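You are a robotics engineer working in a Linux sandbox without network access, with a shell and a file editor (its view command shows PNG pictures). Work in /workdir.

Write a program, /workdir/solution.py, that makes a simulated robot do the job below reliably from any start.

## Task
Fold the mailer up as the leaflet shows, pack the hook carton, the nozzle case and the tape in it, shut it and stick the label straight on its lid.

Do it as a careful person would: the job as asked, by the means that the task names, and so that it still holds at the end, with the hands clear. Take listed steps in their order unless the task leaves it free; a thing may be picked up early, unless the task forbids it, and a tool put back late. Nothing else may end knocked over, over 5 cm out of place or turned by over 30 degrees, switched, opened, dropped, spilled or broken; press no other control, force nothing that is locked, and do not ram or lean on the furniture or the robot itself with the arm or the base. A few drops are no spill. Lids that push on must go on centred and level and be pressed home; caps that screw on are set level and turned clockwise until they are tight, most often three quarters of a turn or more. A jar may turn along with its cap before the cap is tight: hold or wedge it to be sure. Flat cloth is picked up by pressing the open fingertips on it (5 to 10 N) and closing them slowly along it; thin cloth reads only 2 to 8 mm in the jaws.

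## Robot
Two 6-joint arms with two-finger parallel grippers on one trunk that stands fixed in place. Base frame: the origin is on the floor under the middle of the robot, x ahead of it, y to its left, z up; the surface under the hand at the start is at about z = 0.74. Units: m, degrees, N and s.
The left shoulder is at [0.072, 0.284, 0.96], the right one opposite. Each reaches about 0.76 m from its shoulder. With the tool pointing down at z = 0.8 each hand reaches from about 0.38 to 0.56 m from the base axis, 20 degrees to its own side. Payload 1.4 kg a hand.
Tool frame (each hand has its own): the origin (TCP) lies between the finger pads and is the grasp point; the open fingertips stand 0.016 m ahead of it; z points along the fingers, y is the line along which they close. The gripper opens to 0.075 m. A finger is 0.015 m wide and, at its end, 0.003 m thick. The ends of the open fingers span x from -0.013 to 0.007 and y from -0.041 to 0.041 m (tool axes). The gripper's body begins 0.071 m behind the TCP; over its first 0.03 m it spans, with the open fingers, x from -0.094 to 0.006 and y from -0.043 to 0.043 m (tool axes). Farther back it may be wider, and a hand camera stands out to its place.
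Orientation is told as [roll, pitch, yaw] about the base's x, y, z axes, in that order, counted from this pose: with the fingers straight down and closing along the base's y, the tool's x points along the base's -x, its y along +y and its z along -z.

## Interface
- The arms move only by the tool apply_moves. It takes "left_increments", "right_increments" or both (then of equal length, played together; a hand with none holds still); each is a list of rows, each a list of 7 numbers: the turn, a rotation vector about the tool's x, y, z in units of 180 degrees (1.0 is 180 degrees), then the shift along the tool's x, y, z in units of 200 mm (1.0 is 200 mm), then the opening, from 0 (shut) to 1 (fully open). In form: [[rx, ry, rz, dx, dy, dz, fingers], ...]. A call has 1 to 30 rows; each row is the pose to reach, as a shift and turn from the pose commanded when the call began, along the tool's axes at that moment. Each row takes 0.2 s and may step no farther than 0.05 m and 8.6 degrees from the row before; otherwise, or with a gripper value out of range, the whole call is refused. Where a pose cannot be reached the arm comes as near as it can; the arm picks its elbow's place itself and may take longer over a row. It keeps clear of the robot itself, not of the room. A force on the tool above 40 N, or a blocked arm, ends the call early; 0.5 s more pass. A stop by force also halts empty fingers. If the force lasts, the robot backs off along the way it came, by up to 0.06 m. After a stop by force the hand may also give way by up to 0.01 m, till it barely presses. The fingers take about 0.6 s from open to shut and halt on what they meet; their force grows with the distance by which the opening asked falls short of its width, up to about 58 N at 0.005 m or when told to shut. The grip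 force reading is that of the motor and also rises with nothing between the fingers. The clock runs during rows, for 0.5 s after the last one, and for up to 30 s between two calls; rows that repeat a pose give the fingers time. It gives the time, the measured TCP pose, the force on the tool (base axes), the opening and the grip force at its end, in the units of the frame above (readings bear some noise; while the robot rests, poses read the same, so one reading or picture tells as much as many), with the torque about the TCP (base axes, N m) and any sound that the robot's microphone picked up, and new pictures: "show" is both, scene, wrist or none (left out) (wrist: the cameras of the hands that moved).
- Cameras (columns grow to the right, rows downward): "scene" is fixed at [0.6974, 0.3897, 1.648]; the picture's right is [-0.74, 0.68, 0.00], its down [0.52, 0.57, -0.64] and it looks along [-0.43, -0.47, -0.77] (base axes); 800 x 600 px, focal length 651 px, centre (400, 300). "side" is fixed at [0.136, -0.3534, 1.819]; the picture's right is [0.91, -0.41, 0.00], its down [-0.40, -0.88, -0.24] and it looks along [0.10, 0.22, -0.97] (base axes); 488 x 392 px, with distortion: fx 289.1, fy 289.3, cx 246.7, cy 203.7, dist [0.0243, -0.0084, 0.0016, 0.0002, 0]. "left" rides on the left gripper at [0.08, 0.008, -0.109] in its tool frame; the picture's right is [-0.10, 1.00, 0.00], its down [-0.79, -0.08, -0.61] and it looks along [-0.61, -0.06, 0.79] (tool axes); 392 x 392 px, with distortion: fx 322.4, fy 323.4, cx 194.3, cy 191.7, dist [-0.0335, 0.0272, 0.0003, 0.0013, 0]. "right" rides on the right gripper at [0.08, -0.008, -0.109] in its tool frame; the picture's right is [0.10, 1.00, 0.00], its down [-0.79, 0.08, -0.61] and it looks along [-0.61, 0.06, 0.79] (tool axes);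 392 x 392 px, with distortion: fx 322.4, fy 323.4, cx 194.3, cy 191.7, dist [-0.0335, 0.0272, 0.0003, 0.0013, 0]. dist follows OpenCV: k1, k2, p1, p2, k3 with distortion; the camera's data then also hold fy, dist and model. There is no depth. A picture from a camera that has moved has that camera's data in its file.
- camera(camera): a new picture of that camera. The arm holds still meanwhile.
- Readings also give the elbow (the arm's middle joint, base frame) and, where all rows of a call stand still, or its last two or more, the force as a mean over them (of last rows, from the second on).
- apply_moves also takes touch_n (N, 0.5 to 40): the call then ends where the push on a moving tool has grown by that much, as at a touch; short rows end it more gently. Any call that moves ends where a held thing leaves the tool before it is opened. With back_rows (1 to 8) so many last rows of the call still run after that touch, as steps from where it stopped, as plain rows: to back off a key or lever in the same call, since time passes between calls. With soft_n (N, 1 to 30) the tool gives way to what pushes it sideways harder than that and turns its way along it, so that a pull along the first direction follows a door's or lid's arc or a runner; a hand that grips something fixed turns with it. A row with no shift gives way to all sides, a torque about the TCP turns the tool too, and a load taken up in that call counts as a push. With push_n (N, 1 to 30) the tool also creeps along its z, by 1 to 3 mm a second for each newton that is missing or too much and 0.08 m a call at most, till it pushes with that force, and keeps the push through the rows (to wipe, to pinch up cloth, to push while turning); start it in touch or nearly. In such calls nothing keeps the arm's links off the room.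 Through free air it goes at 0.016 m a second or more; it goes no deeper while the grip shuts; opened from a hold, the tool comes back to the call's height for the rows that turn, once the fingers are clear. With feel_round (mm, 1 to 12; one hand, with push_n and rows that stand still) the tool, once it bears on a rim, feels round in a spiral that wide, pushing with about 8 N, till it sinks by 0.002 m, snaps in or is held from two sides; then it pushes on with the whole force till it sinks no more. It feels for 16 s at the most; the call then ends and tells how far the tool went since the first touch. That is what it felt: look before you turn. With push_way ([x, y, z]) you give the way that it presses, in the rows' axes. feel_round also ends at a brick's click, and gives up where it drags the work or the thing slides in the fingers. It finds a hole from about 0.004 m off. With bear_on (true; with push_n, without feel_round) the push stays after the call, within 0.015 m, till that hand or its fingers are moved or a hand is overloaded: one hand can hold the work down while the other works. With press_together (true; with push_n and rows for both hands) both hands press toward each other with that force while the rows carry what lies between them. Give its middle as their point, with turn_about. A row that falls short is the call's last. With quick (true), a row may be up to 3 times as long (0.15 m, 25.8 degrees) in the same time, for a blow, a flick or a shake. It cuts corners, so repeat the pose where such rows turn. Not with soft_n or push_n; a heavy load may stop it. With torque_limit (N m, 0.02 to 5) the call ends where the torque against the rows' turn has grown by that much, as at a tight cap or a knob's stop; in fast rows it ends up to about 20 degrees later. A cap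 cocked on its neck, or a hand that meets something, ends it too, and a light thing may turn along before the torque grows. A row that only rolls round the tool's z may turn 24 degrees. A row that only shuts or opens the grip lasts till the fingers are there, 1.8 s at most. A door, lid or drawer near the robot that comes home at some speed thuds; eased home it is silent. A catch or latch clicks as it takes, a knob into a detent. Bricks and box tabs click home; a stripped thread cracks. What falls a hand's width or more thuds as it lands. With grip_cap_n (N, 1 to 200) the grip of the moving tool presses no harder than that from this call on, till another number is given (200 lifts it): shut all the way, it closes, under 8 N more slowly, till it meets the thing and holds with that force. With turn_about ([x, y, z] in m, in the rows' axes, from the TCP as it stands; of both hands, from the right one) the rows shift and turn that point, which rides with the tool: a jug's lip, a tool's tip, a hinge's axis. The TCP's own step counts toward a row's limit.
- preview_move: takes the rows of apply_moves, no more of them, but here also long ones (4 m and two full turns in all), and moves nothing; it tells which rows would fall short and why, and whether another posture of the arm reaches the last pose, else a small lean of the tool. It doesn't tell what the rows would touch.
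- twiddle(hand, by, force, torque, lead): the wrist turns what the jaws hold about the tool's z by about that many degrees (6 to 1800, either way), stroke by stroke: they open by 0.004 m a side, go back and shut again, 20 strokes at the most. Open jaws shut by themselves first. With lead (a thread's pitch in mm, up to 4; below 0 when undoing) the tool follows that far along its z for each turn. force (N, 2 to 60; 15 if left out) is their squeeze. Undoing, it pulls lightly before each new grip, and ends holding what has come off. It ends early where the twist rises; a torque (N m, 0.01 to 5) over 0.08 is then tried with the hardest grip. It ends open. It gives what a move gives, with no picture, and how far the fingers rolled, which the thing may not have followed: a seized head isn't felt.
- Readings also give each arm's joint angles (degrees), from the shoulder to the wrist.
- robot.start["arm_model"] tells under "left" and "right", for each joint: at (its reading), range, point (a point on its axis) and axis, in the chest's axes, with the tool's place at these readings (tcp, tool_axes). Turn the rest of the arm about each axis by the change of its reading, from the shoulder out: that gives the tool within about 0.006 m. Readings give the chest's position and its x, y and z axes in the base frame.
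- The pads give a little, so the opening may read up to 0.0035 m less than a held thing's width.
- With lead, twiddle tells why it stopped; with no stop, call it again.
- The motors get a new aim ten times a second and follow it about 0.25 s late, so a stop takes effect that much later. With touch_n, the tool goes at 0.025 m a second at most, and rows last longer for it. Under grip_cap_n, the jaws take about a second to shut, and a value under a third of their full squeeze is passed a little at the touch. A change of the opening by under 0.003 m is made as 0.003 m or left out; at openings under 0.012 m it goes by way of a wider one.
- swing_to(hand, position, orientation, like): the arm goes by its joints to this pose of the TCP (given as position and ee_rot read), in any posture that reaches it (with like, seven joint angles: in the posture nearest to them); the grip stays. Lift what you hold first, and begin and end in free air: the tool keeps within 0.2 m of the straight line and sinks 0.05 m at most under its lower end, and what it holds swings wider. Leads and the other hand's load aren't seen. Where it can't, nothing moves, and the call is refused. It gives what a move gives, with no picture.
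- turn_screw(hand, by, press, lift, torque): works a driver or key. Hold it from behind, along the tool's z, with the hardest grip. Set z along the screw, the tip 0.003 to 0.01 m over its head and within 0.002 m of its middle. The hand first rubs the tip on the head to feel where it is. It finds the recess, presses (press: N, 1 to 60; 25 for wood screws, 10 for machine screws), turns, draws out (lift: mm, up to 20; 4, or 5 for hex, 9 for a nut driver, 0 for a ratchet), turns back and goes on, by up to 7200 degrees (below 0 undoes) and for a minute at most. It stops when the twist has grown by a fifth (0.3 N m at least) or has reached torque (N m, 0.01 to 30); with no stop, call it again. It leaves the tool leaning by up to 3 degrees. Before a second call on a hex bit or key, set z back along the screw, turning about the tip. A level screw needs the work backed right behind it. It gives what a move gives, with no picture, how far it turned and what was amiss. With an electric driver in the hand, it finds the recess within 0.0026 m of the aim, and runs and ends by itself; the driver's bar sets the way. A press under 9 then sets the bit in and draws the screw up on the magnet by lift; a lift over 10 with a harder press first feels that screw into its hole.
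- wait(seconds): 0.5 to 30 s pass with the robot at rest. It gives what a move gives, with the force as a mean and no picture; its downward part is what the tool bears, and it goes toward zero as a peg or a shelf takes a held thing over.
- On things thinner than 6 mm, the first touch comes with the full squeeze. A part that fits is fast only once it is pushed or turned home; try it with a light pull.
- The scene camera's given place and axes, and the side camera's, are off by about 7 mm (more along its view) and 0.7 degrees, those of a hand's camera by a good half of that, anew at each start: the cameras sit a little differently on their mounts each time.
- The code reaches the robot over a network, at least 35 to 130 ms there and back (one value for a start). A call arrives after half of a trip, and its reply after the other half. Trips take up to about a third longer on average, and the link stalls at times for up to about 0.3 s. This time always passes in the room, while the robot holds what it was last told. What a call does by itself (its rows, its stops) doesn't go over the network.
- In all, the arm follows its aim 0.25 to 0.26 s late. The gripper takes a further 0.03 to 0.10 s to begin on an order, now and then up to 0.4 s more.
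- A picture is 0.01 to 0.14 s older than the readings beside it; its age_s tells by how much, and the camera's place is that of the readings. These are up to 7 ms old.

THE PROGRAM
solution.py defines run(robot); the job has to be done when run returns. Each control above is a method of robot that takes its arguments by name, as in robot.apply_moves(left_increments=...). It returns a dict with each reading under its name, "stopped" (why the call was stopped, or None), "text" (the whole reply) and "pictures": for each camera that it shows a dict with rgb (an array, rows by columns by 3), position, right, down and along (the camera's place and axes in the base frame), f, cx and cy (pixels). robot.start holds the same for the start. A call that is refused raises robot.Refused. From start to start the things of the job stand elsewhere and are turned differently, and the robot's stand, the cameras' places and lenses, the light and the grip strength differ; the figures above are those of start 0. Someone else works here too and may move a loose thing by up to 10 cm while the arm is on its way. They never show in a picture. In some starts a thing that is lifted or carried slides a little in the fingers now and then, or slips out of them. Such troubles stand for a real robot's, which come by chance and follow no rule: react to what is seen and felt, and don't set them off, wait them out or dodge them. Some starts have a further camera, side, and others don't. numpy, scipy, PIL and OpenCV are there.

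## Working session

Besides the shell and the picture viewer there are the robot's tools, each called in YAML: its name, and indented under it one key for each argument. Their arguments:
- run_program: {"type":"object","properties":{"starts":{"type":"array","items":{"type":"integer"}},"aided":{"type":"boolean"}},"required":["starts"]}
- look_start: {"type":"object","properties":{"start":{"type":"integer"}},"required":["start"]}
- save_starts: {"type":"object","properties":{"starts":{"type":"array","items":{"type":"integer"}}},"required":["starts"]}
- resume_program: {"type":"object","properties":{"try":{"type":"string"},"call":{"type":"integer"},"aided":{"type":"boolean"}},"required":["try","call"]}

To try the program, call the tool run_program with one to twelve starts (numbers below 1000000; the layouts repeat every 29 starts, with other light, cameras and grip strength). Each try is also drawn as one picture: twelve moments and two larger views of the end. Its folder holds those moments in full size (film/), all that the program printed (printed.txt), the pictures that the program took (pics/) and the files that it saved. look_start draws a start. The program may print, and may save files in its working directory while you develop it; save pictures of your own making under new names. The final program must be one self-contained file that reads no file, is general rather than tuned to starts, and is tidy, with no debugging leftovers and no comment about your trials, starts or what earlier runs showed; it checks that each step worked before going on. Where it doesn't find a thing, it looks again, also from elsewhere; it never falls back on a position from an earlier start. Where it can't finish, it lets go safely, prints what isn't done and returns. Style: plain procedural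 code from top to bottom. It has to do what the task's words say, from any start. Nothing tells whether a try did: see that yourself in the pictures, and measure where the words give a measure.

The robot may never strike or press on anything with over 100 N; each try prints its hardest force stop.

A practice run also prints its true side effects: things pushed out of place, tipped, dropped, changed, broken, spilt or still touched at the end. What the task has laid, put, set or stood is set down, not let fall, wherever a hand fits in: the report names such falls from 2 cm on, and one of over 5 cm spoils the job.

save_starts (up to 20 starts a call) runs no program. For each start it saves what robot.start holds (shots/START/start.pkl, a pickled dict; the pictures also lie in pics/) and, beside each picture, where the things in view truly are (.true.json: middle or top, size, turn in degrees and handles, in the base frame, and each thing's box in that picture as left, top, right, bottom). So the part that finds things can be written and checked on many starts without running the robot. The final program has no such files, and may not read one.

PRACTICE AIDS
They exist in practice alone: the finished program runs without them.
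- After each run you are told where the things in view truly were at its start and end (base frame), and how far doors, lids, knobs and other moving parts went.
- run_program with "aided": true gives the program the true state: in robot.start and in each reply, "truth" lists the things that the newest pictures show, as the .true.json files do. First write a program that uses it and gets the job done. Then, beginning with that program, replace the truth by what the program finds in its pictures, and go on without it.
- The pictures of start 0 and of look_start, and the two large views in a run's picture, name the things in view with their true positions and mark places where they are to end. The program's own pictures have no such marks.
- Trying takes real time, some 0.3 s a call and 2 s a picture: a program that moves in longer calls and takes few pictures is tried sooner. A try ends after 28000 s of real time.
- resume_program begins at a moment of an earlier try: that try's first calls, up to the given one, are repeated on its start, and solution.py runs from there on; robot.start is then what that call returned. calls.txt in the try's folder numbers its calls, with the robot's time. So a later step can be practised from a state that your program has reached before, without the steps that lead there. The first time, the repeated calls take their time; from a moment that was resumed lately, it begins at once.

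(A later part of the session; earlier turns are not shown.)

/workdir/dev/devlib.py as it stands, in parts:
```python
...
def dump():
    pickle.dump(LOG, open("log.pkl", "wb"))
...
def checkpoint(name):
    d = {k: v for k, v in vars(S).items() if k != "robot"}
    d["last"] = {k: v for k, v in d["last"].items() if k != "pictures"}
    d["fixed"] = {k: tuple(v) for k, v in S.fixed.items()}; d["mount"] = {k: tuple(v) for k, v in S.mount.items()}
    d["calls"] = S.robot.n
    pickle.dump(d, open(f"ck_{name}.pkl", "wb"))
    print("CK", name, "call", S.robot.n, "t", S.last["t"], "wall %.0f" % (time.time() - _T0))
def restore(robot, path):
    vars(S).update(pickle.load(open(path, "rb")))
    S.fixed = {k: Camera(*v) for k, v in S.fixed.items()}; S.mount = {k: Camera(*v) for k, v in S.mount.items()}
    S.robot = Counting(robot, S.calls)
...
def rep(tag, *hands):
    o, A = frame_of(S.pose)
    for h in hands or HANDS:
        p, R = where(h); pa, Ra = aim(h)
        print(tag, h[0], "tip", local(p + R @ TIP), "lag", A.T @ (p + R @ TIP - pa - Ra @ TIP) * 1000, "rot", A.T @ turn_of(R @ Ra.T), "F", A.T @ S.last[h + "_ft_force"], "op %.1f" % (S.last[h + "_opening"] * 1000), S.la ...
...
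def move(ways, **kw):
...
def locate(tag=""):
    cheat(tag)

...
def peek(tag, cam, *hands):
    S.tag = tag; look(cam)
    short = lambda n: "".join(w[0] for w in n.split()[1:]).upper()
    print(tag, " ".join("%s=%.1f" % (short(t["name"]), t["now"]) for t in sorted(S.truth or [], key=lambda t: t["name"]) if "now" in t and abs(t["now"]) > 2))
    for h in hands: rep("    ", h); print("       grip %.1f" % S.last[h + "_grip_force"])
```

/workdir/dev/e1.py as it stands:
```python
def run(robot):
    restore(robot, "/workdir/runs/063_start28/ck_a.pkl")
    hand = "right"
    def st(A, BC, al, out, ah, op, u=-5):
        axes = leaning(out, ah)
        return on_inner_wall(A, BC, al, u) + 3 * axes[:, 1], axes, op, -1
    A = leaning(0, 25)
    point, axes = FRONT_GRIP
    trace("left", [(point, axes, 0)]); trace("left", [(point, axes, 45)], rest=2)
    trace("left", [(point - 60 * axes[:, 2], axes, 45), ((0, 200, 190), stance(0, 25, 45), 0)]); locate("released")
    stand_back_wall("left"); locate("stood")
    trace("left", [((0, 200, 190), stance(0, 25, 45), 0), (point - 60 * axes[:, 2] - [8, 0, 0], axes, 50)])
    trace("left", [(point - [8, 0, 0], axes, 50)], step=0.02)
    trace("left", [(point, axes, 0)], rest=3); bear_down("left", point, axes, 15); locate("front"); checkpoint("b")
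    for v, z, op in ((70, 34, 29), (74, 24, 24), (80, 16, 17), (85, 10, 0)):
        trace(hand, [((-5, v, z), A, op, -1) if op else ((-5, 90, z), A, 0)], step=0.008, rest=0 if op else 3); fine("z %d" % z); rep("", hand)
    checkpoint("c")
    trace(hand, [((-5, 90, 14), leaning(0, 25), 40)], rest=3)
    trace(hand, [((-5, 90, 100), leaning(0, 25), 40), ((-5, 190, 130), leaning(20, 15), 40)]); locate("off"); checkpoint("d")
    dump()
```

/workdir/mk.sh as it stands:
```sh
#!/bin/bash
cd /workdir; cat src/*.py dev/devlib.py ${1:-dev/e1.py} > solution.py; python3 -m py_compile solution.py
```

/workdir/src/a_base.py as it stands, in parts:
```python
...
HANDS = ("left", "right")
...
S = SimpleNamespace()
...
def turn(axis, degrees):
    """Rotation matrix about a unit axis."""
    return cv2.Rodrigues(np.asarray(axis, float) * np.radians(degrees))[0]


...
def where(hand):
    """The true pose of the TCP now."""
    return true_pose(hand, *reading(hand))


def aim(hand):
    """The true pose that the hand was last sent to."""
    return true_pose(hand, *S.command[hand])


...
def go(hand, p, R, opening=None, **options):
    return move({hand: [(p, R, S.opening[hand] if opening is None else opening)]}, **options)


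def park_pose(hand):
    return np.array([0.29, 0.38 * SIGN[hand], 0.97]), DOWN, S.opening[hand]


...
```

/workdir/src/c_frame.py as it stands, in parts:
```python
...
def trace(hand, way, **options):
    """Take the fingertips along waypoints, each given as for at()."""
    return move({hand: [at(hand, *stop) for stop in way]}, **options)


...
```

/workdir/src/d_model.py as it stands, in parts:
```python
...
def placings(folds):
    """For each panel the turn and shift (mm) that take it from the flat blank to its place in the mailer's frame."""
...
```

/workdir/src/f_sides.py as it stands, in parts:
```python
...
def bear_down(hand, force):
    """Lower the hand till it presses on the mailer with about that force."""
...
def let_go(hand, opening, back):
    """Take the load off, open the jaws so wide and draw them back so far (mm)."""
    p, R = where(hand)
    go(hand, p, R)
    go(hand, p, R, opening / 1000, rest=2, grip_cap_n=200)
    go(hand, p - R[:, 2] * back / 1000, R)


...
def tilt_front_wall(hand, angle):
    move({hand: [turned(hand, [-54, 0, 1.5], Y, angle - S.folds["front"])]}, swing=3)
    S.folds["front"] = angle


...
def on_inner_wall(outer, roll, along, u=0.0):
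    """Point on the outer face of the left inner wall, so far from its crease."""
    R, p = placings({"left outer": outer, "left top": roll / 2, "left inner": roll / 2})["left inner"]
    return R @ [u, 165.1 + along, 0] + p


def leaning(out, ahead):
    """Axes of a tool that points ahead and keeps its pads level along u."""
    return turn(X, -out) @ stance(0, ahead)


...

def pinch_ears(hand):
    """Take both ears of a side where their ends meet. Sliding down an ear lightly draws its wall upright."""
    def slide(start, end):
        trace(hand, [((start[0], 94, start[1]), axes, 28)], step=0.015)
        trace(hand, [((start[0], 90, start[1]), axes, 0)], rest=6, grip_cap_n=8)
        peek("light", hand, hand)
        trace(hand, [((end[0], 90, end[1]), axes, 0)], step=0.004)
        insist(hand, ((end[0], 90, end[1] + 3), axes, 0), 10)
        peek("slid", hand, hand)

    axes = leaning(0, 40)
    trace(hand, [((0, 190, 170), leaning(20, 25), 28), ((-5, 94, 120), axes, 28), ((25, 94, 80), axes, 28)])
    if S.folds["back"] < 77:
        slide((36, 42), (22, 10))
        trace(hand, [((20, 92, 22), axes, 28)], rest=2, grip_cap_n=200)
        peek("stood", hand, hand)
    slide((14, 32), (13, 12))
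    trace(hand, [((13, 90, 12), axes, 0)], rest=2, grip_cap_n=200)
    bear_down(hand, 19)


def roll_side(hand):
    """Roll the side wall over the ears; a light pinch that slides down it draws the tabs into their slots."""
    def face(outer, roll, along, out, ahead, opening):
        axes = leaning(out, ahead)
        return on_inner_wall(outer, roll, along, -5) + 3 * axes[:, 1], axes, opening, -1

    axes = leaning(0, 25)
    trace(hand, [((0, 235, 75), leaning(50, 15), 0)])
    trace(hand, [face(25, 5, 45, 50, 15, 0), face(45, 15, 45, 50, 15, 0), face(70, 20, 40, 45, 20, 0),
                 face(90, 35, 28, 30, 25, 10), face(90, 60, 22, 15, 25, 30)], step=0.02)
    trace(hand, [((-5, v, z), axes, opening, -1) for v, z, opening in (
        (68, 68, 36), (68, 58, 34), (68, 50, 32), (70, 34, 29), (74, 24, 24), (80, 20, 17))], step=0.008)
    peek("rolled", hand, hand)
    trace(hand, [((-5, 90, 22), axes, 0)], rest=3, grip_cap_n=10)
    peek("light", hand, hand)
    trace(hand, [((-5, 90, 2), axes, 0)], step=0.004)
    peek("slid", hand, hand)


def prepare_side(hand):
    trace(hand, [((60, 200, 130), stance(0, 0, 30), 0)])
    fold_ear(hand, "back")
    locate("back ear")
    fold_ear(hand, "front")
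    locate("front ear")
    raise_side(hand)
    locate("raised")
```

View /workdir/v/a.png

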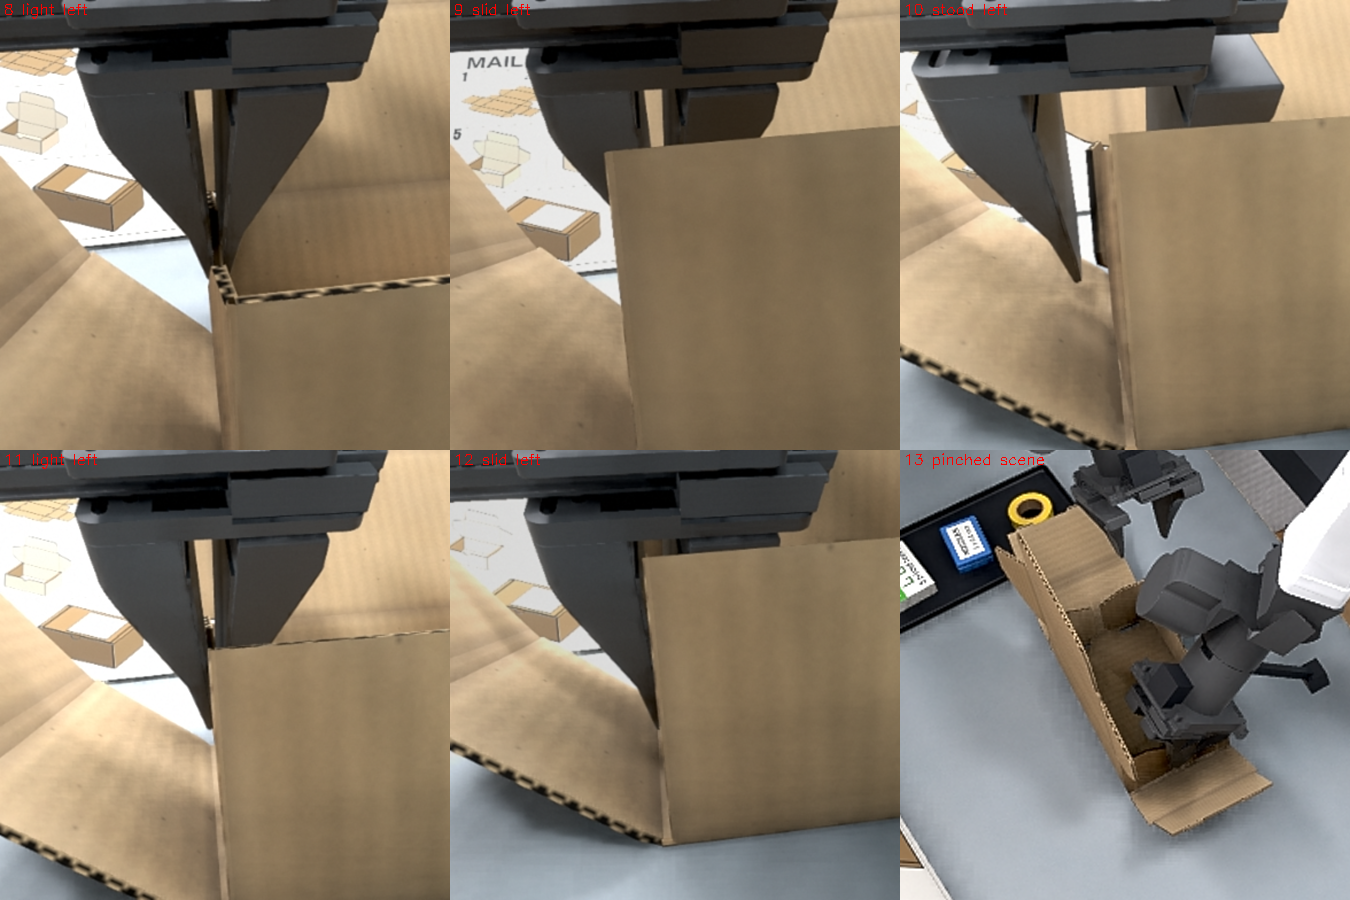

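```bash
cd /workdir && python3 - <<'EOF'
s = open("src/f_sides.py").read()
a = s.index("def pinch_ears"); b = s.index("def roll_side")
s = s[:a] + '''def pinch_ears(hand):
    """Stand the back wall up by its ear, then take both ears of this side where their ends meet.

    A light pinch that slides down them draws the back wall the rest of the way.
    """
    def on_ear(angle, v, opening, back=0):
        R, p = placings({"back": angle})["back"]
        axes = turn(Y, 90 - angle) @ leaning(0, 44)
        return R @ [81, v, 23] + p - back * axes[:, 2], axes, opening

    axes, angle = leaning(0, 40), S.folds["back"]
    trace(hand, [((0, 190, 170), leaning(20, 25), 28), ((-5, 94, 130), leaning(0, 30), 28)])
    if angle < 80:
        trace(hand, [on_ear(angle, 94, 28, 60)])
        trace(hand, [on_ear(angle, 94, 28)], step=0.02)
        trace(hand, [on_ear(angle, 91, 0)], rest=3)
        trace(hand, [on_ear(a, 90, 0) for a in np.linspace(angle, 92, 5)[1:]])
        peek("standing", hand, hand)
        trace(hand, [on_ear(88, 92, 28)], rest=2)
        peek("stood", hand, hand)
    else:
        trace(hand, [((14, 94, 80), axes, 28)])
    trace(hand, [((14, 93, 32), axes, 28)], step=0.015)
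    trace(hand, [((14, 90, 32), axes, 0)], rest=6, grip_cap_n=8)
    peek("light", hand, hand)
    trace(hand, [((11, 90, 10), axes, 0)], step=0.004)
    peek("slid", hand, hand)
    trace(hand, [((11, 90, 10), axes, 0)], rest=2, grip_cap_n=200)
    bear_down(hand, 19)
    peek("firm", hand, hand)


''' + s[b:]
s = s.replace('''(70, 34, 29), (74, 24, 24), (80, 20, 17))], step=0.008)
    peek("rolled", hand, hand)
''', '''(70, 34, 29), (74, 22, 26))], step=0.008)
    peek("rolled", hand, hand)
    trace(hand, [((-5, 90, 24), axes, 0)], rest=3)
    peek("squeezed", hand, hand)
''')
open("src/f_sides.py", "w").write(s)
EOF
cat > dev/e2.py <<'EOF'
def run(robot):
    restore(robot, "/workdir/runs/072_start28/ck_c.pkl")
    tilt_front_wall("right", 90); locate("tilted")
    pinch_ears("left"); let_go("right", 45, 70); locate("pinched"); checkpoint("d")
    roll_side("right"); locate("rolled"); checkpoint("e")
    let_go("left", 28, 80); locate("swapped"); checkpoint("f")
    roll_side("left"); locate("rolled"); checkpoint("g")
    let_go("left", 30, 80); let_go("right", 30, 80); move({h: [park_pose(h)] for h in HANDS}); locate("done"); checkpoint("h")
    dump()
EOF
./mk.sh dev/e2.py
```

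```text
(no output)
```

resume_program:
  try: "072_start28"
  call: 173
  aided: true

```text
start 28: the program ran to its end; ended at 319 s after 60 calls; force stops 0; side effects: order box left side is still touched; order box left inner is still touched; order box left front ear is still touched; order box right inner is still touched; picture: runs/073_start28/film.png
truly, at the start (base frame, m): mailer middle [0.33, 0.002, 0.741], turned -86.0 degrees; hook carton middle [0.574, -0.285, 0.752], turned -83.0 degrees; mailer inside top [0.334, 0.002, 0.743], turned -86.0 degrees; nozzle case middle [0.494, -0.289, 0.752], turned -93.0 degrees; tape middle [0.414, -0.293, 0.752], turned 93.0 degrees; label middle [0.349, 0.374, 0.815], turned -88.0 degrees; mailer left outer wall middle [0.321, 0.127, 0.741], turned to -0.0 degrees (shut 90.0, open 0.0); mailer left wall top middle [0.319, 0.163, 0.741], turned to 0.0 degrees (shut 90.0, open 0.0); mailer left back ear middle [0.407, 0.121, 0.741], turned to 0.0 degrees (shut 90.0, open 0.0); mailer left front ear middle [0.237, 0.109, 0.741], turned to -0.0 degrees (shut 90.0, open 0.0); mailer left inner wall middle [0.316, 0.198, 0.741], turned to 0.0 degrees (shut 90.0, open 0.0); mailer back wall middle [0.416, 0.007, 0.741], turned to -0.0 degrees (shut 90.0, open 0.0); mailer front wall middle [0.244, -0.004, 0.741], turned to 0.0 degrees (shut 90.0, open 0.0); mailer left lid wing middle [0.494, 0.119, 0.741], turned to 0.0 degrees (shut 90.0, open 0.0); mailer lid middle [0.501, 0.013, 0.741], turned to -0.0 degrees (shut 90.0, open 0.0); mailer right outer wall middle [0.338, -0.124, 0.741], turned to -0.0 degrees (shut 90.0, open 0.0)
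truly, at the end (base frame, m): mailer middle [0.355, 0.057, 0.803], turned -100.0 degrees; hook carton middle [0.574, -0.285, 0.752], turned -83.0 degrees; nozzle case middle [0.494, -0.289, 0.752], turned -93.0 degrees; tape middle [0.414, -0.293, 0.752], turned 93.0 degrees; label middle [0.349, 0.374, 0.815], turned -88.0 degrees; mailer left outer wall middle [0.386, 0.14, 0.848], turned to 89.4 degrees (shut 90.0, open 0.0); mailer left inner wall middle [0.388, 0.121, 0.852], turned to 113.8 degrees (shut 90.0, open 0.0); mailer left front ear middle [0.349, 0.138, 0.875], turned to 89.2 degrees (shut 90.0, open 0.0); mailer left wall top middle [0.403, 0.13, 0.877], turned to 41.2 degrees (shut 90.0, open 0.0); mailer left back ear middle [0.419, 0.134, 0.831], turned to 89.3 degrees (shut 90.0, open 0.0); mailer right inner wall middle [0.381, -0.086, 0.863], turned to 4.9 degrees (shut 90.0, open 0.0); mailer right wall top middle [0.364, -0.078, 0.833], turned to 24.6 degrees (shut 90.0, open 0.0); mailer right outer wall middle [0.352, -0.055, 0.808], turned to 62.0 degrees (shut 90.0, open 0.0); mailer right front ear middle [0.319, -0.041, 0.842], turned to 79.9 degrees (shut 90.0, open 0.0); mailer front wall middle [0.311, 0.053, 0.862], turned to 65.2 degrees (shut 90.0, open 0.0); mailer right back ear middle [0.389, -0.044, 0.798], turned to 81.5 degrees (shut 90.0, open 0.0)
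truly, parts that move: mailer left outer wall turns from 90 (shut) to 0 (open) degrees: -0 at the start, -0 to 90.7 on the way, 89.4 at the end; mailer left wall top turns from 90 (shut) to 0 (open) degrees: 0 at the start, 0 to 54.3 on the way, 41.2 at the end; mailer left back ear turns from 90 (shut) to 0 (open) degrees: 0 at the start, 0 to 142 on the way, 89.3 at the end; mailer left front ear turns from 90 (shut) to 0 (open) degrees: -0 at the start, -0 to 150.8 on the way, 89.2 at the end; mailer left inner wall turns from 90 (shut) to 0 (open) degrees: 0 at the start, -0.5 to 124.6 on the way, 113.8 at the end; mailer back wall turns from 90 (shut) to 0 (open) degrees: -0 at the start, -0 to 92.6 on the way, 91 at the end; mailer front wall turns from 90 (shut) to 0 (open) degrees: 0 at the start, 0 to 89.2 on the way, 65.2 at the end; mailer left lid wing turns from 90 (shut) to 0 (open) degrees: 0 at the start, 0 to 0.1 on the way, 0 at the end
.6] F [-7.1  3.8 15.7] op 2.1 
       grip 56.8
pinched t280 moved [ 3. -1.] -1 tilt 0 LFE=92 LO=42 LT=14 RFE=83 RO=38? RT=7? RI=3 back=93 RBE=78? RW=-16? front=89 LBE=92
CK d call 197 t 280.1 wall 185
rolled LBE=92.2 LFE=92.6 LOW=41.6 LWT=13.5 RBE=90.1 RFE=90.2 RLW=-16.2 ROW=90.5 RWT=30.6
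     r tip [  -0.7 -112.2   34. ] lag [  4.3 -25.2  12. ] rot [-6.7 -1.1  0.1] F [ -1.5 -11.9  26.3] op 24.6 
       grip 0.1
squeezed BW=92.5 LBE=92.2 LFE=92.8 LOW=41.6 LWT=13.5 RBE=89.9 RFE=89.9 RIW=14.2 ROW=90.4 RWT=26.6
     r tip [  -2.8 -101.7   26.9] lag [  2.2 -11.7   2.9] rot [-3.2 -0.6  0.1] F [ 0.9 -4.4  4.4] op 0.0 
       grip 44.0
light BW=92.5 LBE=92.2 LFE=92.8 LOW=41.6 LWT=13.5 RBE=90.0 RFE=90.0 RIW=12.4 ROW=90.4 RWT=28.3
     r tip [  -3.2 -101.9   26.6] lag [  1.8 -11.9   4.6] rot [-3.1 -0.6  0. ] F [ 0.2 -4.3  9.4] op 0.0 
       grip 43.6
slid BW=92.5 LBE=92.2 LFE=92.8 LOW=41.6 LWT=13.5 RBE=90.1 RFE=90.2 RIW=17.0 ROW=90.4 RWT=32.6
     r tip [  -3.1 -107.7   12.1] lag [  1.9 -17.7  10.1] rot [-4.6 -0.4  0.4] F [ -4.3 -12.   29.9] op 0.0 
       grip 43.7
rolled t294 moved [4.9 6.1] 0 tilt 0 LFE=93 LO=42 LT=14 RFE=90 RO=90 RT=33 RI=17 back=92 RBE=90 RW=-16? front=89? LBE=92
CK e call 209 t 293.9 wall 223
swapped t298 moved [-1.2 18. ] 0 tilt 0 LFE=88 LO=40 LT=13 RFE=92 RO=90 RT=42 RI=12 back=92? RBE=90 RW=-16? front=64 LBE=86
CK f call 214 t 297.6 wall 231
rolled LBE=89.5 LFE=90.6 LIW=101.6 LOW=89.6 LWT=53.8 RBE=90.0 RFE=91.8 RIW=10.0 ROW=90.4 RWT=41.0
     l tip [ 2.5 86.1 31.5] lag [ 7.5 -0.9  9.5] rot [-0.2 -1.6 -0. ] F [-4.2  2.1 15.9] op 27.0 
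       grip 7.4
squeezed LBE=89.9 LFE=90.0 LIW=124.6 LOW=90.5 LWT=54.3 RBE=90.0 RFE=92.0 RIW=10.3 ROW=90.4 RWT=42.2
     l tip [ 2.3 92.1 29.8] lag [7.3 2.1 5.8] rot [ 0.5 -1.7  0.4] F [-2.7  5.   8.9] op 8.4 
       grip 56.6
light LBE=89.5 LFE=89.4 LIW=119.2 LOW=89.9 LWT=44.2 RBE=90.0 RFE=92.0 RIW=10.3 ROW=90.4 RWT=42.1
     l tip [ 3.  88.5 29.1] lag [ 8.  -1.5  7.1] rot [-0.7 -1.8  0.5] F [-5.   3.  14.5] op 19.5 
       grip 16.8
slid LBE=89.5 LFE=89.4 LIW=120.3 LOW=89.9 LWT=42.5 RBE=90.0 RFE=92.0 RIW=10.3 ROW=90.4 RWT=42.1
     l tip [ 6.4 86.3 13.6] lag [11.4 -3.7 11.6] rot [-0.6 -2.5  0.2] F [-5.7  3.3 20.4] op 25.2 
       grip 13.4
rolled t311 moved [2. 2.] -1 tilt 0 LFE=89 LO=90 LT=42 LI=120 RFE=92 RO=90 RT=42 RI=10 back=92? RBE=90 RW=-16? front=64? LBE=90
CK g call 226 t 310.9 wall 256
SHORT stopped in row 2 (left hand): the held thing left the tool; the commanded pose is now the measured one []
```

```bash
cd /workdir && head -14 runs/073_start28/printed.txt; python3 - <<'EOF'
s = open("src/f_sides.py").read()
a = s.index("def roll_side"); b = s.index("def prepare_side")
s = s[:a] + '''def roll_side(hand):
    """Roll the side wall over the ears and squeeze it. A light pinch that slides down then draws the tabs home."""
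    def face(outer, roll, out, ahead, opening):
        axes = leaning(out, ahead)
        return on_inner_wall(outer, roll, 45, -10) + 3 * axes[:, 1], axes, opening, -1

    axes = leaning(0, 28)
    trace(hand, [((-10, 235, 110), leaning(40, 15), 0), ((-10, 230, 60), leaning(50, 15), 0)])
    trace(hand, [face(25, 5, 50, 15, 0), face(45, 15, 50, 15, 0), face(70, 20, 45, 20, 0), face(90, 35, 35, 28, 0),
                 face(90, 60, 20, 28, 0), face(90, 85, -5, 28, 10)], step=0.02)
    peek("over", hand, hand)
    trace(hand, [((-10, 42, 72), leaning(-5, 28), 70, -1)], rest=1)
    peek("open", hand, hand)
    trace(hand, [((-10, v, z), axes, opening, -1) for v, z, opening in ((43, 58, 68), (49, 43, 56))], step=0.008)
    peek("half", hand, hand)
    trace(hand, [((-8, v, z), axes, opening, -1) for v, z, opening in ((59, 31, 42), (73, 22, 26))], step=0.008)
    peek("rolled", hand, hand)
    trace(hand, [((-8, 90, 24), axes, 0)], rest=3)
    peek("squeezed", hand, hand)
    trace(hand, [((-8, 90, 22), axes, 0)], rest=3, grip_cap_n=10)
    peek("light", hand, hand)
    trace(hand, [((-8, 90, 2), axes, 0)], step=0.004)
    clicked = "click" in S.last["text"]
    peek("slid", hand, hand)
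    return clicked


''' + s[b:]
open("src/f_sides.py", "w").write(s)
EOF
cat > dev/e2.py <<'EOF'
def run(robot):
    restore(robot, "/workdir/runs/073_start28/ck_d.pkl")
    ok = roll_side("right"); locate("rolled"); checkpoint("e")
    if ok:
        let_go("left", 28, 80); locate("swapped"); checkpoint("f")
        ok = roll_side("left"); locate("rolled"); checkpoint("g")
    if ok:
        let_go("left", 30, 80); let_go("right", 30, 80); move({h: [park_pose(h)] for h in HANDS}); locate("done"); checkpoint("h")
    dump()
EOF
./mk.sh dev/e2.py
```

```text
tilted t260 moved [-1.  1.] 1 tilt 0 LFE=87? LO=42 LT=14 RFE=84 RO=38 RT=7 RI=3 back=66 RBE=78 RW=-16? front=89 LBE=82?
standing FW=89.0 LBE=90.9 LFE=87.4 LOW=42.0 LWT=13.6 RBE=87.5 RFE=83.5 ROW=36.6
     l tip [32.7 92.5 29.1] lag [1.2 2.5 1.3] rot [ 0.2 -0.2  0.8] F [-3.5  0.5  7.1] op 2.1 
       grip 57.0
stood BW=82.5 FW=89.1 LBE=81.9 LFE=87.4 LOW=42.0 LWT=13.6 RFE=83.6 ROW=36.6
     l tip [34.  91.7 29.8] lag [ 0.6 -0.3  0.5] rot [-0.  -0.3  0.1] F [-1.2  1.1  1.5] op 27.9 
       grip 0.1
light FW=89.1 LBE=90.9 LFE=90.8 LOW=42.0 LWT=13.6 RBE=77.9 RFE=83.6 ROW=36.6 RWT=6.9
     l tip [14.6 91.2 32.2] lag [0.6 1.2 0.2] rot [0.3 0.1 0.1] F [-0.3  1.1  0.9] op 2.1 
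       grip 51.6
slid FW=88.9 LBE=91.5 LFE=91.5 LOW=41.9 LWT=13.6 RBE=87.7 RFE=83.3 ROW=36.4 RWT=6.9
     l tip [15.  91.3 16.5] lag [4.  1.3 6.5] rot [ 0.  -1.   0.7] F [-4.8  2.  10.1] op 2.7 
       grip 9.3
firm FW=88.9 LBE=91.5 LFE=91.7 LOW=41.9 LWT=13.6 RBE=87.7 RFE=83.3 ROW=36.4 RWT=6.9
```

resume_program:
  try: "073_start28"
  call: 197
  aided: true

```text
start 28: the program ran to its end; ended at 297 s after 17 calls; force stops 0; side effects: order box left front ear is still touched; order box left back ear is still touched; order box right side is still touched; order box right inner is still touched; picture: runs/074_start28/film.png
truly, at the start (base frame, m): mailer middle [0.33, 0.002, 0.741], turned -86.0 degrees; hook carton middle [0.574, -0.285, 0.752], turned -83.0 degrees; mailer inside top [0.334, 0.002, 0.743], turned -86.0 degrees; nozzle case middle [0.494, -0.289, 0.752], turned -93.0 degrees; tape middle [0.414, -0.293, 0.752], turned 93.0 degrees; label middle [0.349, 0.374, 0.815], turned -88.0 degrees; mailer left outer wall middle [0.321, 0.127, 0.741], turned to -0.0 degrees (shut 90.0, open 0.0); mailer left wall top middle [0.319, 0.163, 0.741], turned to 0.0 degrees (shut 90.0, open 0.0); mailer left back ear middle [0.407, 0.121, 0.741], turned to 0.0 degrees (shut 90.0, open 0.0); mailer left front ear middle [0.237, 0.109, 0.741], turned to -0.0 degrees (shut 90.0, open 0.0); mailer left inner wall middle [0.316, 0.198, 0.741], turned to 0.0 degrees (shut 90.0, open 0.0); mailer back wall middle [0.416, 0.007, 0.741], turned to -0.0 degrees (shut 90.0, open 0.0); mailer front wall middle [0.244, -0.004, 0.741], turned to 0.0 degrees (shut 90.0, open 0.0); mailer left lid wing middle [0.494, 0.119, 0.741], turned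 to 0.0 degrees (shut 90.0, open 0.0); mailer lid middle [0.501, 0.013, 0.741], turned to -0.0 degrees (shut 90.0, open 0.0); mailer right outer wall middle [0.338, -0.124, 0.741], turned to -0.0 degrees (shut 90.0, open 0.0)
truly, at the end (base frame, m): mailer middle [0.418, -0.009, 0.741], turned -92.0 degrees; hook carton middle [0.574, -0.285, 0.752], turned -83.0 degrees; nozzle case middle [0.494, -0.289, 0.752], turned -93.0 degrees; tape middle [0.414, -0.293, 0.752], turned 93.0 degrees; label middle [0.349, 0.374, 0.815], turned -88.0 degrees; mailer right outer wall middle [0.415, -0.102, 0.774], turned to 90.4 degrees (shut 90.0, open 0.0); mailer right inner wall middle [0.416, -0.096, 0.778], turned to 119.6 degrees (shut 90.0, open 0.0); mailer right front ear middle [0.384, -0.098, 0.773], turned to 90.0 degrees (shut 90.0, open 0.0); mailer left back ear middle [0.451, 0.079, 0.772], turned to 92.4 degrees (shut 90.0, open 0.0); mailer left outer wall middle [0.422, 0.109, 0.763], turned to 41.7 degrees (shut 90.0, open 0.0); mailer left front ear middle [0.39, 0.081, 0.773], turned to 92.8 degrees (shut 90.0, open 0.0); mailer right back ear middle [0.445, -0.099, 0.772], turned to 90.0 degrees (shut 90.0, open 0.0); mailer right wall top middle [0.416, -0.098, 0.808], turned to 60.0 degrees (shut 90.0, open 0.0); mailer left wall top middle [0.423, 0.135, 0.788], turned to 13.5 degrees (shut 90.0, open 0.0); mailer left inner wall middle [0.424, 0.155, 0.817], turned to 1.4 degrees (shut 90.0, open 0.0); mailer front wall middle [0.363, -0.007, 0.774], turned to 87.9 degrees (shut 90.0, open 0.0)
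truly, parts that move: mailer left outer wall turns from 90 (shut) to 0 (open) degrees: -0 at the start, -0 to 42.3 on the way, 41.7 at the end; mailer left wall top turns from 90 (shut) to 0 (open) degrees: 0 at the start, 0 to 13.6 on the way, 13.5 at the end; mailer left back ear turns from 90 (shut) to 0 (open) degrees: 0 at the start, 0 to 92.5 on the way, 92.4 at the end; mailer left front ear turns from 90 (shut) to 0 (open) degrees: -0 at the start, -0 to 93.1 on the way, 92.8 at the end; mailer left inner wall turns from 90 (shut) to 0 (open) degrees: 0 at the start, 0 to 1.4 on the way, 1.4 at the end; mailer back wall turns from 90 (shut) to 0 (open) degrees: -0 at the start, -0 to 92.6 on the way, 92.6 at the end; mailer front wall turns from 90 (shut) to 0 (open) degrees: 0 at the start, 0 to 89.2 on the way, 87.9 at the end; mailer left lid wing turns from 90 (shut) to 0 (open) degrees: 0 at the start, 0 to 0.1 on the way, 0 at the end
over LBE=92.2 LFE=92.9 LOW=41.8 LWT=13.6 RBE=89.8 RFE=89.9 RIW=41.4 RLW=-16.2 ROW=90.3 RWT=29.5
     r tip [ -6.  -67.4  84. ] lag [  4.  -15.3   6.4] rot [-3.8 -1.5  0.1] F [-1.4 -6.2  7.3] op 9.6 
       grip 0.1
open LBE=92.4 LFE=93.0 LOW=41.8 LWT=13.6 RBE=90.0 RFE=90.0 RIW=62.1 RLW=-16.2 ROW=90.4 RWT=31.9
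     r tip [ -6.6 -82.6  79. ] lag [ 3.4 -5.8  4. ] rot [-1.7 -0.9 -0.4] F [2.4 0.7 2.4] op 69.9 
       grip 0.1
half LBE=92.5 LFE=93.1 LOW=41.7 LWT=13.6 RBE=90.0 RFE=90.0 RIW=93.7 ROW=90.4 RWT=31.4
     r tip [ -4.1 -72.9  48.3] lag [5.9 4.1 5.3] rot [ 0.6 -1.1 -0.1] F [ 0.8 -0.9  2.7] op 55.8 
       grip 0.4
rolled LBE=92.4 LFE=92.9 LOW=41.7 LWT=13.5 RBE=89.9 RFE=90.0 RIW=129.4 ROW=90.4 RWT=30.3
     r tip [ -3.6 -80.1  25.7] lag [4.4 5.9 3.7] rot [ 1.3 -0.9 -0.1] F [-0.7  1.3  0.9] op 25.8 
       grip 0.2
squeezed LBE=92.4 LFE=92.8 LOW=41.7 LWT=13.5 RBE=89.9 RFE=89.9 RIW=123.8 ROW=90.5 RWT=55.6
     r tip [ -4.3 -88.2  25.1] lag [3.7 1.8 1.1] rot [ 0.3 -1.2 -0.6] F [3.2 3.8 0. ] op 8.1 
       grip 57.0
light LBE=92.4 LFE=92.8 LOW=41.7 LWT=13.5 RBE=90.0 RFE=90.0 RIW=121.3 ROW=90.4 RWT=58.0
     r tip [ -4.6 -87.8  24.7] lag [3.4 2.2 2.7] rot [ 0.4 -0.8 -0.5] F [-0.8  0.5  1.6] op 9.0 
       grip 11.5
slid LBE=92.4 LFE=92.8 LOW=41.7 LWT=13.5 RBE=89.9 RFE=90.0 RIW=119.7 ROW=90.4 RWT=59.9
     r tip [ -1.3 -88.4   9.2] lag [6.7 1.6 7.2] rot [ 0.3 -1.9 -0.7] F [-2.4  0.7 12.5] op 9.0 
       grip 9.7
rolled t297 moved [3. 1.] -1 tilt 0 LFE=93 LO=42 LT=14 RFE=90 RO=90 RT=60 RI=120 back=93? RBE=90 RW=-16? front=88 LBE=92
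CK e call 214 t 296.9 wall 96
```

```bash
cd /workdir && python3 - <<'EOF'
s = open("src/f_sides.py").read()
old = s[s.index('''    peek("light", hand, hand)
    trace(hand, [((11, 90, 10)'''):s.index('''    peek("firm", hand, hand)''')]
s = s.replace(old, '''    peek("light", hand, hand)
    level = where(hand)[0][2] - (87.5 - S.folds["back"]) / 900
    for _ in range(6):
        missing = where(hand)[0][2] - level
        if missing < 0.001:
            break
        go(hand, aim(hand)[0] - Z * (missing + 0.001), aim(hand)[1], step=0.004)
        rep("   step", hand)
    locate("slid")
    go(hand, *aim(hand), rest=3, grip_cap_n=200)
    bear_down(hand, 19)
''')
s = s.replace('''        peek("stood", hand, hand)''', '''        locate("stood")''')
open("src/f_sides.py", "w").write(s)
EOF
cat > dev/e2.py <<'EOF'
def run(robot):
    restore(robot, "/workdir/runs/072_start28/ck_c.pkl")
    tilt_front_wall("right", 88); locate("tilted")
    pinch_ears("left"); let_go("right", 45, 70); locate("pinched"); checkpoint("d")
    ok = roll_side("right"); locate("rolled"); checkpoint("e")
    if ok:
        let_go("left", 28, 80); locate("swapped"); checkpoint("f")
        ok = roll_side("left"); locate("rolled"); checkpoint("g")
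    if ok:
        let_go("left", 30, 80); let_go("right", 30, 80); move({h: [park_pose(h)] for h in HANDS}); locate("done"); checkpoint("h")
    dump()
EOF
./mk.sh dev/e2.py
```

```text
(no output)
```

resume_program:
  try: "072_start28"
  call: 173
  aided: true

```text
start 28: the program ran to its end; ended at 294 s after 36 calls; force stops 0; side effects: order box left front ear is still touched; order box left back ear is still touched; order box right side is still touched; order box right inner is still touched; picture: runs/075_start28/film.png
truly, at the start (base frame, m): mailer middle [0.33, 0.002, 0.741], turned -86.0 degrees; hook carton middle [0.574, -0.285, 0.752], turned -83.0 degrees; mailer inside top [0.334, 0.002, 0.743], turned -86.0 degrees; nozzle case middle [0.494, -0.289, 0.752], turned -93.0 degrees; tape middle [0.414, -0.293, 0.752], turned 93.0 degrees; label middle [0.349, 0.374, 0.815], turned -88.0 degrees; mailer left outer wall middle [0.321, 0.127, 0.741], turned to -0.0 degrees (shut 90.0, open 0.0); mailer left wall top middle [0.319, 0.163, 0.741], turned to 0.0 degrees (shut 90.0, open 0.0); mailer left back ear middle [0.407, 0.121, 0.741], turned to 0.0 degrees (shut 90.0, open 0.0); mailer left front ear middle [0.237, 0.109, 0.741], turned to -0.0 degrees (shut 90.0, open 0.0); mailer left inner wall middle [0.316, 0.198, 0.741], turned to 0.0 degrees (shut 90.0, open 0.0); mailer back wall middle [0.416, 0.007, 0.741], turned to -0.0 degrees (shut 90.0, open 0.0); mailer front wall middle [0.244, -0.004, 0.741], turned to 0.0 degrees (shut 90.0, open 0.0); mailer left lid wing middle [0.494, 0.119, 0.741], turned to 0.0 degrees (shut 90.0, open 0.0); mailer lid middle [0.501, 0.013, 0.741], turned to -0.0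 degrees (shut 90.0, open 0.0); mailer right outer wall middle [0.338, -0.124, 0.741], turned to -0.0 degrees (shut 90.0, open 0.0)
truly, at the end (base frame, m): mailer middle [0.423, -0.009, 0.742], turned -93.0 degrees; hook carton middle [0.574, -0.285, 0.752], turned -83.0 degrees; mailer inside top [0.427, -0.009, 0.744], turned -93.0 degrees; nozzle case middle [0.494, -0.289, 0.752], turned -93.0 degrees; tape middle [0.414, -0.293, 0.752], turned 93.0 degrees; label middle [0.349, 0.374, 0.815], turned -88.0 degrees; mailer right inner wall middle [0.419, -0.084, 0.783], turned to 105.3 degrees (shut 90.0, open 0.0); mailer right outer wall middle [0.418, -0.103, 0.776], turned to 89.0 degrees (shut 90.0, open 0.0); mailer left back ear middle [0.456, 0.078, 0.773], turned to 92.5 degrees (shut 90.0, open 0.0); mailer right wall top middle [0.419, -0.1, 0.81], turned to 50.0 degrees (shut 90.0, open 0.0); mailer left outer wall middle [0.428, 0.109, 0.764], turned to 41.8 degrees (shut 90.0, open 0.0); mailer right front ear middle [0.373, -0.097, 0.781], turned to 89.0 degrees (shut 90.0, open 0.0); mailer right back ear middle [0.449, -0.1, 0.774], turned to 89.4 degrees (shut 90.0, open 0.0); mailer left front ear middle [0.381, 0.082, 0.78], turned to 92.2 degrees (shut 90.0, open 0.0); mailer left wall top middle [0.429, 0.135, 0.788], turned to 13.6 degrees (shut 90.0, open 0.0); mailer left inner wall middle [0.43, 0.154, 0.817], turned to 1.4 degrees (shut 90.0, open 0.0)
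truly, parts that move: mailer left outer wall turns from 90 (shut) to 0 (open) degrees: -0 at the start, -0 to 42.3 on the way, 41.8 at the end; mailer left wall top turns from 90 (shut) to 0 (open) degrees: 0 at the start, 0 to 13.6 on the way, 13.6 at the end; mailer left back ear turns from 90 (shut) to 0 (open) degrees: 0 at the start, 0 to 93.3 on the way, 92.5 at the end; mailer left front ear turns from 90 (shut) to 0 (open) degrees: -0 at the start, -0 to 93.2 on the way, 92.2 at the end; mailer left inner wall turns from 90 (shut) to 0 (open) degrees: 0 at the start, 0 to 1.4 on the way, 1.4 at the end; mailer back wall turns from 90 (shut) to 0 (open) degrees: -0 at the start, -0 to 92.3 on the way, 90.1 at the end; mailer front wall turns from 90 (shut) to 0 (open) degrees: 0 at the start, 0 to 86.3 on the way, 66.2 at the end; mailer left lid wing turns from 90 (shut) to 0 (open) degrees: 0 at the start, 0 to 0.1 on the way, 0 at the end
tilted t260 moved [-0.  3.] 1 tilt 0 LFE=87? LO=42 LT=14 RFE=80 RO=38 RT=7 RI=3 back=67 RBE=78 RW=-16? front=86 LBE=82?
standing BW=92.3 FW=86.2 LBE=90.5 LFE=87.4 LOW=42.0 LWT=13.6 RFE=80.0 ROW=36.8
     l tip [31.6 92.4 28.8] lag [0.1 2.4 1. ] rot [ 0.3 -0.1  0.9] F [-2.3  2.   5.9] op 2.1 
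       grip 56.4
stood t269 moved [ 2. -0.] 0 tilt 0 LFE=87 LO=42 LT=14 RFE=80 RO=37 RT=7? RI=3? back=82 RBE=78? RW=-16? front=86 LBE=82
light FW=86.2 LBE=90.5 LFE=89.9 LOW=42.0 LWT=13.6 RFE=80.0 ROW=36.8 RWT=6.9
     l tip [15.2 92.4 32.1] lag [1.2 2.4 0.1] rot [ 0.3 -0.1  0.4] F [-2.4  1.   1.5] op 2.4 
       grip 55.9
   step l tip [14.1 92.6 28.2] lag [0.1 2.6 2.7] rot [ 0.6 -0.1  0.4] F [-3.   1.5  7.4] op 2.7 
   step l tip [13.6 92.7 25.6] lag [-0.4  2.7  2.8] rot [ 0.6 -0.   0.3] F [-6.6  3.7  9. ] op 3.0 
slid t275 moved [ 1. -0.] 0 tilt 0 LFE=90 LO=42 LT=14 RFE=80 RO=35 RT=7? RI=3? back=88 RBE=82 RW=-16? front=86 LBE=91
firm FW=85.9 LBE=91.6 LFE=91.9 LOW=41.9 LWT=13.6 RBE=84.0 RFE=80.0 ROW=35.2
     l tip [17.3 90.7 23.7] lag [4.3 0.7 6.6] rot [ 0.1 -1.2  0.8] F [-8.4  2.5 12.6] op 2.1 
       grip 56.8
pinched t281 moved [ 5. -2.] -2 tilt 0 LFE=91 LO=42 LT=14 RFE=80 RO=35? RT=7? RI=3 back=90 RBE=82? RW=-16? front=66 LBE=92
CK d call 201 t 281.2 wall 62
over LBE=93.2 LFE=93.2 LOW=41.9 LWT=13.6 RBE=89.8 RFE=94.8 RIW=20.3 ROW=90.3 RWT=62.0
     r tip [ -9.1 -51.5  80.4] lag [0.9 0.6 2.8] rot [ 0.5 -0.5  0.4] F [-3.6 -3.1  2. ] op 9.9 
       grip 0.0
open LBE=93.3 LFE=93.2 LOW=41.9 LWT=13.6 RBE=89.4 RFE=94.3 RIW=19.7 RLW=-16.3 ROW=88.5 RWT=71.4
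     r tip [ -8.7 -73.5  77.2] lag [1.3 3.3 2.2] rot [ 0.5 -0.4 -0.1] F [0.8 2.2 2.3] op 70.2 
       grip 0.3
half LBE=93.0 LFE=92.9 LOW=41.9 LWT=13.6 RBE=89.3 RFE=88.3 RIW=58.0 ROW=87.1 RWT=65.8
     r tip [ -8.  -73.1  46.6] lag [2.  3.9 3.6] rot [ 1.1 -0.6  0.2] F [-0.4  1.2  3.2] op 56.4 
       grip 0.2
SHORT stopped in row 4 (right hand): the held thing left the tool; the commanded pose is now the measured one []
```

```bash
cd /workdir && cat runs/075*/printed.txt | cut -c1-170
```

```text
tilted t260 moved [-0.  3.] 1 tilt 0 LFE=87? LO=42 LT=14 RFE=80 RO=38 RT=7 RI=3 back=67 RBE=78 RW=-16? front=86 LBE=82?
standing BW=92.3 FW=86.2 LBE=90.5 LFE=87.4 LOW=42.0 LWT=13.6 RFE=80.0 ROW=36.8
     l tip [31.6 92.4 28.8] lag [0.1 2.4 1. ] rot [ 0.3 -0.1  0.9] F [-2.3  2.   5.9] op 2.1 
       grip 56.4
stood t269 moved [ 2. -0.] 0 tilt 0 LFE=87 LO=42 LT=14 RFE=80 RO=37 RT=7? RI=3? back=82 RBE=78? RW=-16? front=86 LBE=82
light FW=86.2 LBE=90.5 LFE=89.9 LOW=42.0 LWT=13.6 RFE=80.0 ROW=36.8 RWT=6.9
     l tip [15.2 92.4 32.1] lag [1.2 2.4 0.1] rot [ 0.3 -0.1  0.4] F [-2.4  1.   1.5] op 2.4 
       grip 55.9
   step l tip [14.1 92.6 28.2] lag [0.1 2.6 2.7] rot [ 0.6 -0.1  0.4] F [-3.   1.5  7.4] op 2.7 
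   step l tip [13.6 92.7 25.6] lag [-0.4  2.7  2.8] rot [ 0.6 -0.   0.3] F [-6.6  3.7  9. ] op 3.0 
slid t275 moved [ 1. -0.] 0 tilt 0 LFE=90 LO=42 LT=14 RFE=80 RO=35 RT=7? RI=3? back=88 RBE=82 RW=-16? front=86 LBE=91
firm FW=85.9 LBE=91.6 LFE=91.9 LOW=41.9 LWT=13.6 RBE=84.0 RFE=80.0 ROW=35.2
     l tip [17.3 90.7 23.7] lag [4.3 0.7 6.6] rot [ 0.1 -1.2  0.8] F [-8.4  2.5 12.6] op 2.1 
       grip 56.8
pinched t281 moved [ 5. -2.] -2 tilt 0 LFE=91 LO=42 LT=14 RFE=80 RO=35? RT=7? RI=3 back=90 RBE=82? RW=-16? front=66 LBE=92
CK d call 201 t 281.2 wall 62
over LBE=93.2 LFE=93.2 LOW=41.9 LWT=13.6 RBE=89.8 RFE=94.8 RIW=20.3 ROW=90.3 RWT=62.0
     r tip [ -9.1 -51.5  80.4] lag [0.9 0.6 2.8] rot [ 0.5 -0.5  0.4] F [-3.6 -3.1  2. ] op 9.9 
       grip 0.0
open LBE=93.3 LFE=93.2 LOW=41.9 LWT=13.6 RBE=89.4 RFE=94.3 RIW=19.7 RLW=-16.3 ROW=88.5 RWT=71.4
     r tip [ -8.7 -73.5  77.2] lag [1.3 3.3 2.2] rot [ 0.5 -0.4 -0.1] F [0.8 2.2 2.3] op 70.2 
       grip 0.3
half LBE=93.0 LFE=92.9 LOW=41.9 LWT=13.6 RBE=89.3 RFE=88.3 RIW=58.0 ROW=87.1 RWT=65.8
     r tip [ -8.  -73.1  46.6] lag [2.  3.9 3.6] rot [ 1.1 -0.6  0.2] F [-0.4  1.2  3.2] op 56.4 
       grip 0.2
SHORT stopped in row 4 (right hand): the held thing left the tool; the commanded pose is now the measured one []
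```

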